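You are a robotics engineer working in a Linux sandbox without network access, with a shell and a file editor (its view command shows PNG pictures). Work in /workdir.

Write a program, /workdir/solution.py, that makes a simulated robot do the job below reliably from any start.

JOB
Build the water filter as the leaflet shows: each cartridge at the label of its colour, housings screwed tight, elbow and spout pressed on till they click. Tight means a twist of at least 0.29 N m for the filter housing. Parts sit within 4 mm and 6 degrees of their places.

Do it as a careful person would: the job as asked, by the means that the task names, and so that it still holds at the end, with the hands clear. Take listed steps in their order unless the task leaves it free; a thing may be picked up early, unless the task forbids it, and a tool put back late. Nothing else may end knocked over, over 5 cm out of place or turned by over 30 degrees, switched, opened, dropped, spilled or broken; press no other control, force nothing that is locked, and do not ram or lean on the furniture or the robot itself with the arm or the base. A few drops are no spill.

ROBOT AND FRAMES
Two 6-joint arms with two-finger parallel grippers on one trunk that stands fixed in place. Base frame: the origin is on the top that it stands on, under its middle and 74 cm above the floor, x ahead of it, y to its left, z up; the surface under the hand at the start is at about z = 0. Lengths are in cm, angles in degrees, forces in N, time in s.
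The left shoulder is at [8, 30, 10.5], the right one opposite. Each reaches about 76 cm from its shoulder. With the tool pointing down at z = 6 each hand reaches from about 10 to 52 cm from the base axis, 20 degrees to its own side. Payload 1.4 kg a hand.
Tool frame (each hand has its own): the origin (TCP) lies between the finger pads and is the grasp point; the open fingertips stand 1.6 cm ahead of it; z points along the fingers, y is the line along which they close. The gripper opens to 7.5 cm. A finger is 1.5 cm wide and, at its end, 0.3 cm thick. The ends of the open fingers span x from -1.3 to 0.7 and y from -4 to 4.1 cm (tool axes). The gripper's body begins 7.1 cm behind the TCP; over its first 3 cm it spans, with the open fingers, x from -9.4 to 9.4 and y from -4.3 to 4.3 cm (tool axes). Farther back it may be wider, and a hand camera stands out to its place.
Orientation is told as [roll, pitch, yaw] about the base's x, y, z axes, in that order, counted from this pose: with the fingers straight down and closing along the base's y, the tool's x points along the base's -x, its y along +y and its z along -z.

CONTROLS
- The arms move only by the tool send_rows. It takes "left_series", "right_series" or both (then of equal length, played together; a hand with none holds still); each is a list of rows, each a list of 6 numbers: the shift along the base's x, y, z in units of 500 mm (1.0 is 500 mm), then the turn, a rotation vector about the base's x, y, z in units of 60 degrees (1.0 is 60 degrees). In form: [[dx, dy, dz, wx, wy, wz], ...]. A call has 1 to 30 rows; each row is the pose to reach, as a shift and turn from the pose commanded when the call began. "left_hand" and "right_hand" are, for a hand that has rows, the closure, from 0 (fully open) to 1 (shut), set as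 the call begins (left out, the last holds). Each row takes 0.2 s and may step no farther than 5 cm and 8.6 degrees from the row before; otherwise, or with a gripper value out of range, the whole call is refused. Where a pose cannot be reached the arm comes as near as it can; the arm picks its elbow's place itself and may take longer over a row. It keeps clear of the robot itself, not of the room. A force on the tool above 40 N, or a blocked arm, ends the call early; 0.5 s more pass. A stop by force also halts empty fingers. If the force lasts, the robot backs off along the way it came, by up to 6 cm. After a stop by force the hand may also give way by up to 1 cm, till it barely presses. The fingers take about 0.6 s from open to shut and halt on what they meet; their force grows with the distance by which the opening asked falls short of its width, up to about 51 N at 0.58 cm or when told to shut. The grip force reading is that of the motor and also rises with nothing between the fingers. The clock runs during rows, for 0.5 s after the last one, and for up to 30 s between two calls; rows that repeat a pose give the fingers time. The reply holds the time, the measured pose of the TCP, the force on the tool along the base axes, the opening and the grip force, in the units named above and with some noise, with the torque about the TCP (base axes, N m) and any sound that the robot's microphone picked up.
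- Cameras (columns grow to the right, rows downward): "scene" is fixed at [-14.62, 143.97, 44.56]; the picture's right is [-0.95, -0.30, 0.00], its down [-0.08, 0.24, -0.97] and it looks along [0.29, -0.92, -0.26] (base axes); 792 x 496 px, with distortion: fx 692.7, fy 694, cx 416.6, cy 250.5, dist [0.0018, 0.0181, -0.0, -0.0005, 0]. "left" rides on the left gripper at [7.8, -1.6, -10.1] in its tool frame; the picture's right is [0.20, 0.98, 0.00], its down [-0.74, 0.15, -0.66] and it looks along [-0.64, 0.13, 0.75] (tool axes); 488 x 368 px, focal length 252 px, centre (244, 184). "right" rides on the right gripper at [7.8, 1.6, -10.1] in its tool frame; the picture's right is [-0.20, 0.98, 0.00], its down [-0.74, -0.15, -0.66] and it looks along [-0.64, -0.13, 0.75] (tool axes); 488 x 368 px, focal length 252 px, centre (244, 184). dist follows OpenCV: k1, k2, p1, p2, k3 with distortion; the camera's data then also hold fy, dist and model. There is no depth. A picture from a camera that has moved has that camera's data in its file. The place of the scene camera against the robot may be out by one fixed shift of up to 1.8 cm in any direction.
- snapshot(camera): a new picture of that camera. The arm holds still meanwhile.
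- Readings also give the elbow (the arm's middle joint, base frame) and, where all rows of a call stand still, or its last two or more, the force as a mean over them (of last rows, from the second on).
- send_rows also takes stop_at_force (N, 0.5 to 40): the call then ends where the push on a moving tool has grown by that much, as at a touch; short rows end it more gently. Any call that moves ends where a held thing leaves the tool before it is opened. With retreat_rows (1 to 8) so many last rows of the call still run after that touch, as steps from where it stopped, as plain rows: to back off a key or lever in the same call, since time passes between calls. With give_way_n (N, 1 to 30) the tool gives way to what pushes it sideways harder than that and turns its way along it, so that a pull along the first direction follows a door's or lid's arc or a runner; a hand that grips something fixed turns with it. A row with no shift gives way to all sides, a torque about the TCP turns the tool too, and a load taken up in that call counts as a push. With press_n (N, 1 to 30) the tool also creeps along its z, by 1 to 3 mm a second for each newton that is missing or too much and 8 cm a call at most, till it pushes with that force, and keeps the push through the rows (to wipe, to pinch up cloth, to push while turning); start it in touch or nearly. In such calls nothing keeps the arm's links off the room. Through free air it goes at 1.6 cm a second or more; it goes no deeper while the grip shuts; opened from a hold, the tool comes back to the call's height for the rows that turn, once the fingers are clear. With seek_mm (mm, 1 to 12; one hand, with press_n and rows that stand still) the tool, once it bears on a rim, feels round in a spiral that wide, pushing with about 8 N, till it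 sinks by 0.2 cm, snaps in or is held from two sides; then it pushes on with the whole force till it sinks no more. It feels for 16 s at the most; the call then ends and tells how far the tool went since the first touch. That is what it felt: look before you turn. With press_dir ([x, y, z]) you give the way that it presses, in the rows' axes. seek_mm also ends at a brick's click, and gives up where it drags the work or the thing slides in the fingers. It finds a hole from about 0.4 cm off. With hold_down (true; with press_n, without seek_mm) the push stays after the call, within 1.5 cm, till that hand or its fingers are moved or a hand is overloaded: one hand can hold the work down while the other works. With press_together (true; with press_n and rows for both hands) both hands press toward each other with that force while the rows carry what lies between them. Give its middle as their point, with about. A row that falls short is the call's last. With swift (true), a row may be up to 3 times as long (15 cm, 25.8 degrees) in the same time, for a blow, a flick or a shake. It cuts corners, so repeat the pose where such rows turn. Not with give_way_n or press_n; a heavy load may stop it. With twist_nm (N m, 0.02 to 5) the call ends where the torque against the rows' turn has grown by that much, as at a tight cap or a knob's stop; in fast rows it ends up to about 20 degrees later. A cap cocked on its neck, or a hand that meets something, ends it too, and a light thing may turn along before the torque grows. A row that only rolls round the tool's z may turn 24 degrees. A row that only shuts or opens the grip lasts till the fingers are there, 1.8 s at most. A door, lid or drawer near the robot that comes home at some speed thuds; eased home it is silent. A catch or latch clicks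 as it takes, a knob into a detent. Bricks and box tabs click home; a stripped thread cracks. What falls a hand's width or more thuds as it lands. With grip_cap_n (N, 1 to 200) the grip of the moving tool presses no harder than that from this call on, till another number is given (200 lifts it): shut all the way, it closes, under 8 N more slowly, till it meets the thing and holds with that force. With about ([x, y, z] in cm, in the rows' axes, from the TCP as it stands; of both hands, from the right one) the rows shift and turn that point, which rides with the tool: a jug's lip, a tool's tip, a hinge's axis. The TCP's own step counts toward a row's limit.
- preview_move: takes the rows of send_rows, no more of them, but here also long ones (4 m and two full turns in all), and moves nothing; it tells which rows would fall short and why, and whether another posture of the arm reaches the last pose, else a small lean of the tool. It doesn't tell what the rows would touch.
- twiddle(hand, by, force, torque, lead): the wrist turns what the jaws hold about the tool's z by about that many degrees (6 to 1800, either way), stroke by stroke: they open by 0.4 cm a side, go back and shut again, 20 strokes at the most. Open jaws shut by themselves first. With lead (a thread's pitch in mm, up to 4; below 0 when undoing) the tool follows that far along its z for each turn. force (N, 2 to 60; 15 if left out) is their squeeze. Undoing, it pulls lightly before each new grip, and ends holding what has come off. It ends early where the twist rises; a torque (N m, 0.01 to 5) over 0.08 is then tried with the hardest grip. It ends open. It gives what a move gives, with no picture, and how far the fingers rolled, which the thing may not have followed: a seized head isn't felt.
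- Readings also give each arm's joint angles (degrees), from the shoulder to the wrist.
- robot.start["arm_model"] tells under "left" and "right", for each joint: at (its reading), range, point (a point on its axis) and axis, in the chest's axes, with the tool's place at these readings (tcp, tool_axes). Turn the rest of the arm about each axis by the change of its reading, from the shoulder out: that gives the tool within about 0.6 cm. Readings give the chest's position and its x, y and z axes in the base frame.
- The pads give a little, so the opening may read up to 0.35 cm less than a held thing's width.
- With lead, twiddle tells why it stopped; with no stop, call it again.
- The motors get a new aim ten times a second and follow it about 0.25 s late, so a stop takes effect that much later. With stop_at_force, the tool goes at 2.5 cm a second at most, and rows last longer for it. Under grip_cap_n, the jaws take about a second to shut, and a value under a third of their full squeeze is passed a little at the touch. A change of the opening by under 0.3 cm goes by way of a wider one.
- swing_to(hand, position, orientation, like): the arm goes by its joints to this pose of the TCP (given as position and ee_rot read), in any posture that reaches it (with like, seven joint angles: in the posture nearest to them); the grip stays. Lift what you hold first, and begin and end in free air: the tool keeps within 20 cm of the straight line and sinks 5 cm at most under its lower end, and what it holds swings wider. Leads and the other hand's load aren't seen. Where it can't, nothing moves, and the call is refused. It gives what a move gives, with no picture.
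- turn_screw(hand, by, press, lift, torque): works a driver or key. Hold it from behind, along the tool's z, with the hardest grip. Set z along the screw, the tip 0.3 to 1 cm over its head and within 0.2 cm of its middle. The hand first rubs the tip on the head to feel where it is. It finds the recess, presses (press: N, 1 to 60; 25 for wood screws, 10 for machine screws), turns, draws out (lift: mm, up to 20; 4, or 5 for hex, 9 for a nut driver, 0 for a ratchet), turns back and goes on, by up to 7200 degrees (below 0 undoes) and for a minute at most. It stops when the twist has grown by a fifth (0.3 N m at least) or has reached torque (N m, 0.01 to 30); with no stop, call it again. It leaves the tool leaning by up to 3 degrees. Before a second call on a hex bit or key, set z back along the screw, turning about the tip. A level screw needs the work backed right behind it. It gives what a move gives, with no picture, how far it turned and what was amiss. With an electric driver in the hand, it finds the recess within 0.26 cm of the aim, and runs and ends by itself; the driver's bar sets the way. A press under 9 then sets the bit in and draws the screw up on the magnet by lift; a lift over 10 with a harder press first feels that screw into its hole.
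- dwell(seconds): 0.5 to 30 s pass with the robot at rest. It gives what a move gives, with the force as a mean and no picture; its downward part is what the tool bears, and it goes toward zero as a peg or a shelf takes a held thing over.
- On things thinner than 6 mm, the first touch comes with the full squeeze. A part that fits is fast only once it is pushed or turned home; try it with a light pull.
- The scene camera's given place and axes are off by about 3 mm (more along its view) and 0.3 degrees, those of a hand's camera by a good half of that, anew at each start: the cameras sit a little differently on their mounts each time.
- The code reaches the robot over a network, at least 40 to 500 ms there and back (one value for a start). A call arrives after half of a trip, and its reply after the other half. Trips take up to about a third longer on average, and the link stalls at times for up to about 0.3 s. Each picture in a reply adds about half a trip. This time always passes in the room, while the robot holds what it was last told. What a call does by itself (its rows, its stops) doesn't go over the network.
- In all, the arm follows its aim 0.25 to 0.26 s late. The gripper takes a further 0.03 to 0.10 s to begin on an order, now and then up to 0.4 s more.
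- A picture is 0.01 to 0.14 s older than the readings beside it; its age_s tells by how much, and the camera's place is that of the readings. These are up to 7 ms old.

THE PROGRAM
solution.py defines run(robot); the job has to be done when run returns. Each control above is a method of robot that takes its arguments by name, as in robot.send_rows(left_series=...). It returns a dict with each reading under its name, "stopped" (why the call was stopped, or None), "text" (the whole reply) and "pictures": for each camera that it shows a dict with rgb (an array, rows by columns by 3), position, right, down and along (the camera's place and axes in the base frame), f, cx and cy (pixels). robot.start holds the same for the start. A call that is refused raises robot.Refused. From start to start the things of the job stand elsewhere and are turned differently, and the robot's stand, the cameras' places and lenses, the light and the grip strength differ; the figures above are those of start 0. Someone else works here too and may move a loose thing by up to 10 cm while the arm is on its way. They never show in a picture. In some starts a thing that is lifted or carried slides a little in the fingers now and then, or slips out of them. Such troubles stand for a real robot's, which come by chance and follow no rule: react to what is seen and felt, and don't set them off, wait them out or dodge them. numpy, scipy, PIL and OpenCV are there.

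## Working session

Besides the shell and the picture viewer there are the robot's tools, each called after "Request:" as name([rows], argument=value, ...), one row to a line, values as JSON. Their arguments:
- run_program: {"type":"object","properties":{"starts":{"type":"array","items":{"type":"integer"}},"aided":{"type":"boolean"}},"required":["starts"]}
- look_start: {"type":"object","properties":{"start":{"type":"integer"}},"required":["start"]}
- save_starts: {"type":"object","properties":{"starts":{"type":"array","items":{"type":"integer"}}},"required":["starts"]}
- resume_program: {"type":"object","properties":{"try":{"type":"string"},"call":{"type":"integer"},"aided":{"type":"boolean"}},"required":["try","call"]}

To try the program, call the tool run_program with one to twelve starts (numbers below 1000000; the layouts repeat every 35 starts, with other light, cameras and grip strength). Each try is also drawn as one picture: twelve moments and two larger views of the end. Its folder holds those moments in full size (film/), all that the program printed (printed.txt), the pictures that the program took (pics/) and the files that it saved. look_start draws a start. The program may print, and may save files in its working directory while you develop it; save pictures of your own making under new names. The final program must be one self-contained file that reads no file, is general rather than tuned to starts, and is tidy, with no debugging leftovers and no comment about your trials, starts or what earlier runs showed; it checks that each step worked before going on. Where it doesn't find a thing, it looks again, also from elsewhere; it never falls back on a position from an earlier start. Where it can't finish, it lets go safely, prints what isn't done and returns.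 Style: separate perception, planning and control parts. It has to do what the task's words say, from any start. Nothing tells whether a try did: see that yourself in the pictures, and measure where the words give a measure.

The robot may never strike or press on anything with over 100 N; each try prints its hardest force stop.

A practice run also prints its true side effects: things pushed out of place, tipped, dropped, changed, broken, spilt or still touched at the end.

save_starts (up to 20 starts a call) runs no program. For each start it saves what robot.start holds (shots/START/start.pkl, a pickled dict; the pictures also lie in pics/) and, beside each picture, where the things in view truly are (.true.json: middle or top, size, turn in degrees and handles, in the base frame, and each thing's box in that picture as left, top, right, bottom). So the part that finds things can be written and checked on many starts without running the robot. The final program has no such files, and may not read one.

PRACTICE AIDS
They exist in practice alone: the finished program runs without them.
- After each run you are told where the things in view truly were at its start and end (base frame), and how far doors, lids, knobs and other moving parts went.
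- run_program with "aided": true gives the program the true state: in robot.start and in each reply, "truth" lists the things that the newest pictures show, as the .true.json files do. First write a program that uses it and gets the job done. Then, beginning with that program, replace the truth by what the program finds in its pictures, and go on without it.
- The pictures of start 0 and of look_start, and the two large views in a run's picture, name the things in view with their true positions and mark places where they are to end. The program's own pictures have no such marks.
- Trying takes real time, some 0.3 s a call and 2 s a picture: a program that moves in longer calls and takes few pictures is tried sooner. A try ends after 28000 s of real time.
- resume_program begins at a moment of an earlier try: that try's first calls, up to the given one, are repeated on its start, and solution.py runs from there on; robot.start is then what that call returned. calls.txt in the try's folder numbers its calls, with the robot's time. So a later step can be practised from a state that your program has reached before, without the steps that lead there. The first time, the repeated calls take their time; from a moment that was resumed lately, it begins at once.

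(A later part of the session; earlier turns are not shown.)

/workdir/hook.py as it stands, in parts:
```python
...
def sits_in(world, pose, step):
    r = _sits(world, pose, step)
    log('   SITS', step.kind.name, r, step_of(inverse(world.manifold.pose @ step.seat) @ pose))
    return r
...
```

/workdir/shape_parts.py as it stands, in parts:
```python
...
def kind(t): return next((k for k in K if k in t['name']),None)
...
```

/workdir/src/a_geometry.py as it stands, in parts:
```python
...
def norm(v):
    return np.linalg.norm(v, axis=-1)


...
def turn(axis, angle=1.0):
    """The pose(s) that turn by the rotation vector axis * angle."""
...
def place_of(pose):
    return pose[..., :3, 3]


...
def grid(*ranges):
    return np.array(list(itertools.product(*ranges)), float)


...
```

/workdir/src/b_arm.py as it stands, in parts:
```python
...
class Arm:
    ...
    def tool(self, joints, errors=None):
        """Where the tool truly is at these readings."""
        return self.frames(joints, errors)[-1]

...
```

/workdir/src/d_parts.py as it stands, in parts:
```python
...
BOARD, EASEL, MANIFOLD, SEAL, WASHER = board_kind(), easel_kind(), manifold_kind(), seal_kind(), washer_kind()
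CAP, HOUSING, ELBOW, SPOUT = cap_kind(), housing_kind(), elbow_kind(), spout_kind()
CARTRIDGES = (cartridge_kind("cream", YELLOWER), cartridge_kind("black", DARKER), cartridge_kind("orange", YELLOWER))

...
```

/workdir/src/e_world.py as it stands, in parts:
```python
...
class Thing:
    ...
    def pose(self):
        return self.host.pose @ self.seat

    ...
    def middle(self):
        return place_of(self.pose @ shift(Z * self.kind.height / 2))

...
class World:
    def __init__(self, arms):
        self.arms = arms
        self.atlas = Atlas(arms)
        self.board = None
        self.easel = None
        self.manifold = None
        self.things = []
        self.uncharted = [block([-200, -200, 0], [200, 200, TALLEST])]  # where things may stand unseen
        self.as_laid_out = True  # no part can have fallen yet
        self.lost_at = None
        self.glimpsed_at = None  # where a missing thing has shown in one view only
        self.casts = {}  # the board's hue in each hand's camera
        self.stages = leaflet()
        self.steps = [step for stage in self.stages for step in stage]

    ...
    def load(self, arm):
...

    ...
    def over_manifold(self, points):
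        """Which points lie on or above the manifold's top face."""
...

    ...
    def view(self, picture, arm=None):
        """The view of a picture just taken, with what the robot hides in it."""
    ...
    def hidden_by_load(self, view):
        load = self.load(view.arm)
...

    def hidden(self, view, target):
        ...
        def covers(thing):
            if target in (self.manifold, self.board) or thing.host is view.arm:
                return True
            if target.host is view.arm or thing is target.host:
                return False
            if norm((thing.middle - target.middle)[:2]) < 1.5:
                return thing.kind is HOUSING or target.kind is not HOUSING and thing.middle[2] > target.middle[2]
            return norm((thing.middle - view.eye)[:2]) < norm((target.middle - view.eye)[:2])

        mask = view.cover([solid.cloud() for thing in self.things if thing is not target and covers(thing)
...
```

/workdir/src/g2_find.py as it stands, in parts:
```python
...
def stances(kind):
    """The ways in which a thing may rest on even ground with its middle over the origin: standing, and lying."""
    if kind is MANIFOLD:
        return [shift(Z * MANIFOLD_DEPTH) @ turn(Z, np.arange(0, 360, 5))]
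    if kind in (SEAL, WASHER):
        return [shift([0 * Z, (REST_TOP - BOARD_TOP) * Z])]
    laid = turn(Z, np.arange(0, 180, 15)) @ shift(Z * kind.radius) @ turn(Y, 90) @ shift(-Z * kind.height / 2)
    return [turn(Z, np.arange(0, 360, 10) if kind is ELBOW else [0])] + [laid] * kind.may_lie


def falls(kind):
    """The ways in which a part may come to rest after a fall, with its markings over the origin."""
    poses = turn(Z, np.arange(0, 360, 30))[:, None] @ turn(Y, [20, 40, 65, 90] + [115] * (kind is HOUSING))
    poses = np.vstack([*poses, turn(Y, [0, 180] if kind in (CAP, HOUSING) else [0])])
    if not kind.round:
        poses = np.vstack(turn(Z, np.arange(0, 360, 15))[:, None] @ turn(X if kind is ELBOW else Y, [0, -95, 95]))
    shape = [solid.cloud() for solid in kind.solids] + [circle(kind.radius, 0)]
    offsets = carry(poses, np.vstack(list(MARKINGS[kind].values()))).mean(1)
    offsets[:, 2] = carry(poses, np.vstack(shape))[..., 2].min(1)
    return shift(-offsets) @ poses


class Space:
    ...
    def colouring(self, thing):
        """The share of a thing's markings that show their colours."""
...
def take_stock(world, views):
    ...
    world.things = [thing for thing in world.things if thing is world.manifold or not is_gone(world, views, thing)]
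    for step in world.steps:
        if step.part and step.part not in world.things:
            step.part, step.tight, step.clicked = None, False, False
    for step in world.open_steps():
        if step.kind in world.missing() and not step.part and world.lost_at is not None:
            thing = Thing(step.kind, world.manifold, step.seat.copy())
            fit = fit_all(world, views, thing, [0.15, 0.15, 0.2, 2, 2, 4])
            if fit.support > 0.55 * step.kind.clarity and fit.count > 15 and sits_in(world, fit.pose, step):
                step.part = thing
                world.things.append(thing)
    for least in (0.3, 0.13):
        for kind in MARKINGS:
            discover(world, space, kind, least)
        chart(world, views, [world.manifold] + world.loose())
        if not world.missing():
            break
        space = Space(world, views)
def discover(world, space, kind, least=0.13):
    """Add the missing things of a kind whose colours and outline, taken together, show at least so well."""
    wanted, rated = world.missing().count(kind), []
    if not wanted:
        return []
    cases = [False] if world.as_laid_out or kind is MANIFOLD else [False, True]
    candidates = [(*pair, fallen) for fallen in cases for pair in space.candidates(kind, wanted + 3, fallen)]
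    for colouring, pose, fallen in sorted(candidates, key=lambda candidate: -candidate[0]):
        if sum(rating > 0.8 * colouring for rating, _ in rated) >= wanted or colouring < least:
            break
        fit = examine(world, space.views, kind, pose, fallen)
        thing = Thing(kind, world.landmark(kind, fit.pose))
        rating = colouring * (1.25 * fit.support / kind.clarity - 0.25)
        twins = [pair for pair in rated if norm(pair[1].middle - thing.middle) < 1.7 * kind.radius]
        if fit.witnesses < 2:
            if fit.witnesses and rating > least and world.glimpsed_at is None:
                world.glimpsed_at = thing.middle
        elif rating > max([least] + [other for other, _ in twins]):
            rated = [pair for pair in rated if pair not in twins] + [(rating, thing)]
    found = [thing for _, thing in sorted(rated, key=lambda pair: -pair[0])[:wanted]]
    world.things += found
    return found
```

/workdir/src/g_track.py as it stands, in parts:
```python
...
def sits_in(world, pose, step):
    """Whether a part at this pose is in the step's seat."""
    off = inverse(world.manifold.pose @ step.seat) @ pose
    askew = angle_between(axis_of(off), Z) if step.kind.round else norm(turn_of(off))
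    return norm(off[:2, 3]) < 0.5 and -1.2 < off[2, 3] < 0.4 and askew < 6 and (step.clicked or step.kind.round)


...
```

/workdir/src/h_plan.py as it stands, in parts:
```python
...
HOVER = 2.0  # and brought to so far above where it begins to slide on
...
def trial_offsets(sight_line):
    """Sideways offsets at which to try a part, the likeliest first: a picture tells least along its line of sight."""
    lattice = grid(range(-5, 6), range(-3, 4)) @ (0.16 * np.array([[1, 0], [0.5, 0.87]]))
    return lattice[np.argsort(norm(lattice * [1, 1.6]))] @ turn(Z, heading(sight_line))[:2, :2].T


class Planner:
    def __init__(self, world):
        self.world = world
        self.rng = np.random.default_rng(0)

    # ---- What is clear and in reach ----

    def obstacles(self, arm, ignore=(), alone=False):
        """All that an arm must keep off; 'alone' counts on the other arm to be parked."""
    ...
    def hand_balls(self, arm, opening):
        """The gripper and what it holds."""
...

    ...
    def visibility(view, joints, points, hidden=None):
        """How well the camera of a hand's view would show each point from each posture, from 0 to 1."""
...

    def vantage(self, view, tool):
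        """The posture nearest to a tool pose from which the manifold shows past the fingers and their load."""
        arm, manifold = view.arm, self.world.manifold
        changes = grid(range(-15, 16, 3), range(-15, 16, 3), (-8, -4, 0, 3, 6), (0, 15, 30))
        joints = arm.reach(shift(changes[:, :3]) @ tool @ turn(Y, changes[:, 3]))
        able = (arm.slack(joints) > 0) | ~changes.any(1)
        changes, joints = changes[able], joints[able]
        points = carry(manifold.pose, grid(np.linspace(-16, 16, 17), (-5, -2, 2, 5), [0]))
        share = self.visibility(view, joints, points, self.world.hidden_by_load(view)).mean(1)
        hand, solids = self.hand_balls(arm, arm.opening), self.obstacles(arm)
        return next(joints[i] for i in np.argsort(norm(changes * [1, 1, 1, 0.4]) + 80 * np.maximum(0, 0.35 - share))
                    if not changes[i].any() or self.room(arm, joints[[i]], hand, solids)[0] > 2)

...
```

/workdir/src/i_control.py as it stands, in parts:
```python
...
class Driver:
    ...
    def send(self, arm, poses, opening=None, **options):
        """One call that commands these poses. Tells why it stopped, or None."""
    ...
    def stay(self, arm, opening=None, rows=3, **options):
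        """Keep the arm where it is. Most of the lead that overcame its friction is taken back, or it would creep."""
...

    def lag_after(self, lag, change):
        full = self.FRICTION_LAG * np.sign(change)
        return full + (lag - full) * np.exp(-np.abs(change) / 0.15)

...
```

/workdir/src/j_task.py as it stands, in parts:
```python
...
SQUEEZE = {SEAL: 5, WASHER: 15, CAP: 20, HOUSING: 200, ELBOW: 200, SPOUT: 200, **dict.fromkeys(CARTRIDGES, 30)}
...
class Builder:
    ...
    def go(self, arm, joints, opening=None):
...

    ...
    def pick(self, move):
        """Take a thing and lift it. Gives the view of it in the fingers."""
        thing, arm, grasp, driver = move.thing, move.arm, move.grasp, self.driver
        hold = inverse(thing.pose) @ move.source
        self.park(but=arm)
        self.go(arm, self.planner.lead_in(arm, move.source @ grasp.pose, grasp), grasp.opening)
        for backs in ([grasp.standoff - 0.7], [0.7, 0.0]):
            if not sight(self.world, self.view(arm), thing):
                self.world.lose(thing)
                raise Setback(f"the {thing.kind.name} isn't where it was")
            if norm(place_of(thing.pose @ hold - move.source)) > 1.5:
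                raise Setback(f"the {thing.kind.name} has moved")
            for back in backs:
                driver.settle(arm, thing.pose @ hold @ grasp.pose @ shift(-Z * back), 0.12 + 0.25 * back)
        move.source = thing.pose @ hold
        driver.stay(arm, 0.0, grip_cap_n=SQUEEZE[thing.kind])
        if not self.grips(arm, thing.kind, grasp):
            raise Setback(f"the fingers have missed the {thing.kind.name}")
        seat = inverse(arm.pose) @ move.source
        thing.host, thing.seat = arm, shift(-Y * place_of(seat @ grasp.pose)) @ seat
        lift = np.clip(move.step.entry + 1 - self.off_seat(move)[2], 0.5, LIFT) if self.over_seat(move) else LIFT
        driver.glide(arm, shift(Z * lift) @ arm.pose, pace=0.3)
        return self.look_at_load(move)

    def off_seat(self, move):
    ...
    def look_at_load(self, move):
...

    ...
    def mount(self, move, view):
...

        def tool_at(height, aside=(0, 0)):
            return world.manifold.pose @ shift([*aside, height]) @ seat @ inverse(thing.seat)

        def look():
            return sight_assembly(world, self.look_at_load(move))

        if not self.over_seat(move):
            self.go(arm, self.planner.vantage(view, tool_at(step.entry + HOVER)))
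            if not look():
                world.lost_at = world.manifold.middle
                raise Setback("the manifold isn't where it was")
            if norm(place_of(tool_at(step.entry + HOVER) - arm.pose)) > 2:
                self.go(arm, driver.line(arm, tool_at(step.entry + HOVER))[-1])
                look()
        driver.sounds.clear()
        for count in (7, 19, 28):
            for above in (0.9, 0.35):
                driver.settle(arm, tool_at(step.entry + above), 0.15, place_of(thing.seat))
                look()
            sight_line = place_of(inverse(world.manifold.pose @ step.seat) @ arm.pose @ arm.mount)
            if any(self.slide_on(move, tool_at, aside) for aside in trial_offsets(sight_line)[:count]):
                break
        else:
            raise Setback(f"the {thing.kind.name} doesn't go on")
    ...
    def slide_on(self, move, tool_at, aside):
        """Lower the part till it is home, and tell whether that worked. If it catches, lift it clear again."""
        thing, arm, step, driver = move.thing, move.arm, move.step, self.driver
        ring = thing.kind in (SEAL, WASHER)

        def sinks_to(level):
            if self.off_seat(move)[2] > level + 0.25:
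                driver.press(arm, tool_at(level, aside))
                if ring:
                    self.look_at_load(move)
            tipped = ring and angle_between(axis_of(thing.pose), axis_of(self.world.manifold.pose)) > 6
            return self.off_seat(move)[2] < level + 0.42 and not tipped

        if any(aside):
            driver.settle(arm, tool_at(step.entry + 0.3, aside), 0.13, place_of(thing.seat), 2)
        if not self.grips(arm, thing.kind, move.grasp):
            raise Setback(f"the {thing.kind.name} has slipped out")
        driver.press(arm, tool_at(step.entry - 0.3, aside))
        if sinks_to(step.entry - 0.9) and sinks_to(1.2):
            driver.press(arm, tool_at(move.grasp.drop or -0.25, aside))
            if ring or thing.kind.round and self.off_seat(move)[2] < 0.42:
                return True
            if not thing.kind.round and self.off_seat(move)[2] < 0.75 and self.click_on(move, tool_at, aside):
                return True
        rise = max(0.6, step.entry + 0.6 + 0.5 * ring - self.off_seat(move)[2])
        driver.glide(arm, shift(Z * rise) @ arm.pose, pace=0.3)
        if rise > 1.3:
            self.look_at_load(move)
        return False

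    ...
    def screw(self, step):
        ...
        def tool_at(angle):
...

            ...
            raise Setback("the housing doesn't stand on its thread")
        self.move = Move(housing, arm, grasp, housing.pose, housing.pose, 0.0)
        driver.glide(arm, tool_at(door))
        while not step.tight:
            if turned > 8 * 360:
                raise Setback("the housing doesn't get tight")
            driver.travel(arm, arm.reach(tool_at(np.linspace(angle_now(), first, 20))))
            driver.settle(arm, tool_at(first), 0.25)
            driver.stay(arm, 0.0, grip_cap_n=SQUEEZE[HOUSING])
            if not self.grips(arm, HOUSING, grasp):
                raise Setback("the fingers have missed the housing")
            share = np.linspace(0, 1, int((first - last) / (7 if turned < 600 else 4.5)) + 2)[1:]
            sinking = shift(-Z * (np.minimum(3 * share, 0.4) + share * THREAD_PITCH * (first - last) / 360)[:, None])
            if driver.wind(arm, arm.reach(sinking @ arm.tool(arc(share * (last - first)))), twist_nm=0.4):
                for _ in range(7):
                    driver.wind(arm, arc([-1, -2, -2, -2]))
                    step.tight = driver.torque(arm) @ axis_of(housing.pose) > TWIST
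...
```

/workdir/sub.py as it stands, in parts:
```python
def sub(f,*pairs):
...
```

```bash
cd /workdir && cat > q.py <<'EOF'
from sub import *
sub('src/i_control.py',
'''    def lag_after(self, lag, change):''',
'''    def grip(self, arm, force):
        """Shut the fingers with a force, and wait till they have come to rest."""
        self.stay(arm, 0.0, grip_cap_n=force)
        for _ in range(8):
            before = arm.opening
            self.send(arm, np.array([self.command[arm]] * 2), 0.0)
            if before - arm.opening < 0.15:
                break

    def lag_after(self, lag, change):''')
sub('src/j_task.py',
'driver.stay(arm, 0.0, grip_cap_n=SQUEEZE[thing.kind])','driver.grip(arm, SQUEEZE[thing.kind])',
'driver.stay(arm, 0.0, grip_cap_n=SQUEEZE[HOUSING])','driver.grip(arm, SQUEEZE[HOUSING])',
'''            self.go(arm, self.planner.vantage(view, tool_at(step.entry + HOVER)))
            if not look():
                world.lost_at''',
'''            for share in (0.32, 0.6):
                self.go(arm, self.planner.vantage(view, tool_at(step.entry + HOVER), share))
                if look():
                    break
            else:
                world.lost_at''',
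'(7, 19, 28)','(9, 20, 36)',
'''        if rise > 1.3:
            self.look_at_load(move)
''','''        self.look_at_load(move)
''')
sub('src/h_plan.py',
'grid(range(-5, 6), range(-3, 4))','grid(range(-7, 8), range(-3, 4))','lattice * [1, 1.6]','lattice * [1, 2.1]',
'''    def vantage(self, view, tool):
        """The posture nearest to a tool pose from which the manifold shows past the fingers and their load."""''',
'''    def vantage(self, view, tool, wanted):
        """The posture nearest to a tool pose from which a share of the manifold shows past the load and the parts."""''',
'''        share = self.visibility(view, joints, points, self.world.hidden_by_load(view)).mean(1)
        hand, solids = self.hand_balls(arm, arm.opening), self.obstacles(arm)
        return next(joints[i] for i in np.argsort(norm(changes * [1, 1, 1, 0.4]) + 80 * np.maximum(0, 0.35 - share))
''','''        shown = self.visibility(view, joints, points, self.world.hidden_by_load(view))
        for thing in self.world.things:
            if thing.host is manifold:
                shown[screens(thing, place_of(arm.tool(joints) @ arm.mount), points)] = 0
        costs = norm(changes * [1, 1, 1, 0.4]) + 250 * wanted * np.maximum(0, wanted - shown.mean(1))
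        hand, solids = self.hand_balls(arm, arm.opening), self.obstacles(arm)
        return next(joints[i] for i in np.argsort(costs)
''',
'''class Planner:''','''def screens(thing, eyes, points):
    """For each eye and each point: whether an upright thing stands between them."""
    rays, top = eyes[:, None] - points, thing.middle + Z * thing.kind.height / 2 - points
    nearest = np.sum((rays * top)[..., :2], -1) / np.sum(rays[..., :2] ** 2, -1)
    return norm((np.clip(nearest, 0, top[:, 2] / rays[..., 2])[..., None] * rays - top)[..., :2]) < thing.kind.radius


class Planner:''')
sub('src/e_world.py',
'''            if target.host is view.arm or thing is target.host:
                return False
            if norm((thing.middle - target.middle)[:2]) < 1.5:
                return thing.kind is HOUSING or target.kind is not HOUSING and thing.middle[2] > target.middle[2]
            return norm((thing.middle - view.eye)[:2]) < norm((target.middle - view.eye)[:2])
''','''            if thing is self.manifold and (target.host is view.arm or self.over_manifold(target.middle)):
                return False
            offset = thing.middle - target.middle
            if norm(offset[:2]) < 1.5:
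                outer = thing.kind is HOUSING or target.kind is not HOUSING and offset[2] > 0
                return outer and target.host is not view.arm
            nearer = norm((thing.middle - view.eye)[:2]) < norm((target.middle - view.eye)[:2])
            return nearer and 2 * offset[2] + thing.kind.height + target.kind.height > 0
''')
sub('src/g_track.py',
'''    return norm(off[:2, 3]) < 0.5 and -1.2 < off[2, 3] < 0.4 and askew < 6 and (step.clicked or step.kind.round)''',
'''    low = -1.2 < off[2, 3] < (0.27 if step.kind is SEAL else 0.4)
    return norm(off[:2, 3]) < 0.5 and low and askew < 6 and (step.clicked or step.kind.round)''')
sub('src/g2_find.py',
'''    poses = turn(Z, np.arange(0, 360, 30))[:, None] @ turn(Y, [20, 40, 65, 90] + [115] * (kind is HOUSING))
''','''    tilts = [20, 40] + [65, 90] * (kind not in RINGS) + [115] * (kind is HOUSING)
    poses = turn(Z, np.arange(0, 360, 30))[:, None] @ turn(Y, tilts)
''',
'if kind in (SEAL, WASHER):','if kind in RINGS:',
'''            if fit.support > 0.55 * step.kind.clarity and fit.count > 15 and sits_in(world, fit.pose, step):
''','''            shows = fit.support > 0.55 * step.kind.clarity and fit.count > 15 and space.colouring(thing) > 0.3
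            if shows and sits_in(world, fit.pose, step):
''',
'''        if fit.witnesses < 2:
''','''        if kind in RINGS and abs(fit.pose[2, 2]) < 0.7:
            continue
        if fit.witnesses < 2 or fit.support < (0.6 if fallen else 0.48) * kind.clarity:
''')
sub('src/d_parts.py','''CARTRIDGES = (cartridge''','''RINGS = (SEAL, WASHER)
CARTRIDGES = (cartridge''')
sub('src/j_task.py','thing.kind in (SEAL, WASHER)','thing.kind in RINGS')
sub('src/e_world.py','has shown in one view only','has shown, but not well enough')
EOF
python q.py && python build.py truthlib.py hook.py && cat tdet.py par && grep -n "^def lying" -A3 src/*.py
```

```text
from sv import *
import g2_find
def nm(k): return k.name[:2] if k not in CARTRIDGES else 'C'+k.name[0]
for d in (DIRS[int(sys.argv[1])::2] if len(sys.argv[1])==1 else sys.argv[1:]):
    W,V,T=survey(d); t0=time.time(); R=[]
    ex=g2_find.examine; ca=Space.candidates
    def cand(self,kind,n,fa):
        o=ca(self,kind,n,fa); R.extend([kind,c,p] for c,p in o); return o
    def exa(w,v,k,p,fa):
        f=ex(w,v,k,p,fa); [r.append(f) for r in R if r[2] is p]; return f
    Space.candidates=cand; g2_find.examine=exa
    take_stock(W,V); Space.candidates=ca; g2_find.examine=ex
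    o=[]
    for k,p in T:
        mid=place_of(p@shift(Z*k.height/2)); L=[t for t in W.things if t.kind is k]
        th=min(L,key=lambda t:norm(t.middle-mid),default=None)
        if th is None: o.append(nm(k)+' MISSED'); continue
        e=norm(th.middle-mid-(place_of(W.manifold.pose)-place_of([p for k,p in T if k is MANIFOLD][0]))); a=angle_between(axis_of(p),axis_of(th.pose)) if k.round else norm(turn_of(inverse(p)@th.pose))
        if k in CARTRIDGES or k in (SEAL,WASHER): a=min(a,180-a)
        if e>.7 or a>6: o.append(f'{nm(k)} err {e:.1f} {a:.0f}')
    rt=lambda r:r[1]*(r[3].support/r[0].clarity-.2); near=lambda r,t:t.kind is r[0] and norm(t.middle-Thing(t.kind,r[3]).middle)<2
    R=[r for r in R if len(r)>3]; good=[max([r for r in R if near(r,t)],key=rt) for t in W.things]
    bad=[r for r in R if not any(near(r,t) for t in W.things)]
    f=lambda r:f'{nm(r[0])}{r[1]:.2f}/{r[3].support/r[0].clarity:.2f}/{r[3].witnesses}'.replace('0.','.')
    print(d[5:],f'{time.time()-t0:.0f}s',[k.name for k in W.missing()],o,'low',*map(f,sorted(good,key=rt)[:3]),'| false',*map(f,sorted(bad,key=lambda r:-rt(r))[:2]),flush=True)
    ims=[]
    for k in (ELBOW,SPOUT):
        for t in W.loose(k):
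            for v in sorted(showing(V,t),key=lambda v:-v.shows(v.project(np.vstack([s.cloud() for s in t.solids()]))).mean()/norm(v.eye-t.middle))[:2]:
                ims.append(cv2.resize(draw(v,[(carry(t.pose,trace(v,k.contours,t.pose).points)[::2],(255,0,255))],3,25 if k is ELBOW else 60),(200,200)))
    ims+=[np.zeros((200,200,3),np.uint8)]*4; cv2.imwrite(f'v/det_{d[5:]}.png',np.hstack(ims[:4])[...,::-1])
import resource; print('mem',resource.getrusage(0).ru_maxrss//1024)
#!/bin/bash
export OMP_NUM_THREADS=1 OPENBLAS_NUM_THREADS=1; (timeout 570 python $1 0 > /tmp/a.txt 2>&1 & timeout 570 python $1 1 > /tmp/b.txt 2>&1; wait); cat /tmp/a.txt /tmp/b.txt | tail -${2:-24}
src/a_geometry.py:80:def lying(pose):
src/a_geometry.py-81-    return abs(pose[2, 2]) < 0.6
src/a_geometry.py-82-
src/a_geometry.py-83-
```

```bash
cd /workdir && ./par tdet.py
```

```text
011_start0 9s [] [] low ho.32/.86/3 ho.27/1.02/5 Cc.57/.64/5 | false sp.55/.32/3 Cc.42/.20/0
011_start13 14s [] ['sp err 0.8 1'] low sp.48/.65/2 ma.56/.64/7 wa.71/.61/2 | false el.62/.41/2 sp.47/.47/1
011_start16 9s [] [] low ho.32/1.08/3 ho.41/.94/3 ma.66/.71/6 | false ho.32/.20/0
011_start21 10s [] [] low ho.28/1.13/5 el.73/.59/4 Cc.73/.61/4 | false el.56/.36/3 el.57/.30/1
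011_start28 9s [] ['ca err 0.3 10'] low ho.31/.88/4 ca.58/.65/2 ho.46/.82/3 | false el.63/.33/1 el.57/.27/0
011_start32 11s [] [] low ca.68/.61/3 ho.38/.95/4 ho.43/.91/4 | false el.66/.35/1 sp.59/.31/3
012_start12 8s [] [] low ho.37/.93/4 ma.56/.77/7 ho.50/.89/5 | false sp.64/.39/5
012_start6 16s [] [] low Cc.59/.60/5 ho.33/.92/1 sp.59/.63/4 | false sp.59/.36/2 Cb.61/.36/2
010_start8 9s [] [] low ho.32/.84/5 ho.40/.87/3 Cc.59/.65/3 | false Cc.45/.16/0
010_start19 7s [] [] low ho.41/.83/5 ma.50/.73/8 ho.38/.95/5 | false
mem 345
011_start10 6s [] [] low ma.42/.74/3 ho.43/.91/4 ho.47/.87/4 | false Cc.62/.16/0
011_start15 6s [] [] low ho.34/.99/3 ho.37/.95/4 Cc.53/.73/4 | false Co.66/.30/1 ho.32/.19/0
011_start2 11s [] [] low ho.24/.90/5 ho.32/.75/6 ma.42/.65/4 | false sp.64/.36/1 Cc.59/.35/0
011_start26 9s [] ['ca err 0.3 10'] low ma.41/.74/4 ho.46/.75/5 ho.41/.84/4 | false el.50/.37/0 el.50/.30/0
011_start30 12s ['cap'] ['ca err 38.4 0'] low ho.44/.78/5 ca.73/.59/3 el.74/.59/7 | false ca.59/.88/1 ca.58/.86/1
011_start4 8s [] ['ca err 0.5 21'] low Cc.53/.66/4 se.49/.71/3 ho.38/.90/5 | false Co.48/.23/0 Cc.43/.22/1
012_start3 11s [] [] low ma.50/.72/8 Cc.56/.78/5 el.68/.71/7 | false
012_start9 8s [] [] low Cc.55/.68/4 sp.58/.74/4 ca.72/.67/4 | false sp.57/.44/4 Cb.70/.19/0
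010_start12 6s [] [] low ma.51/.69/6 ho.36/.97/4 ho.42/.94/4 | false sp.61/.39/3
mem 336
```

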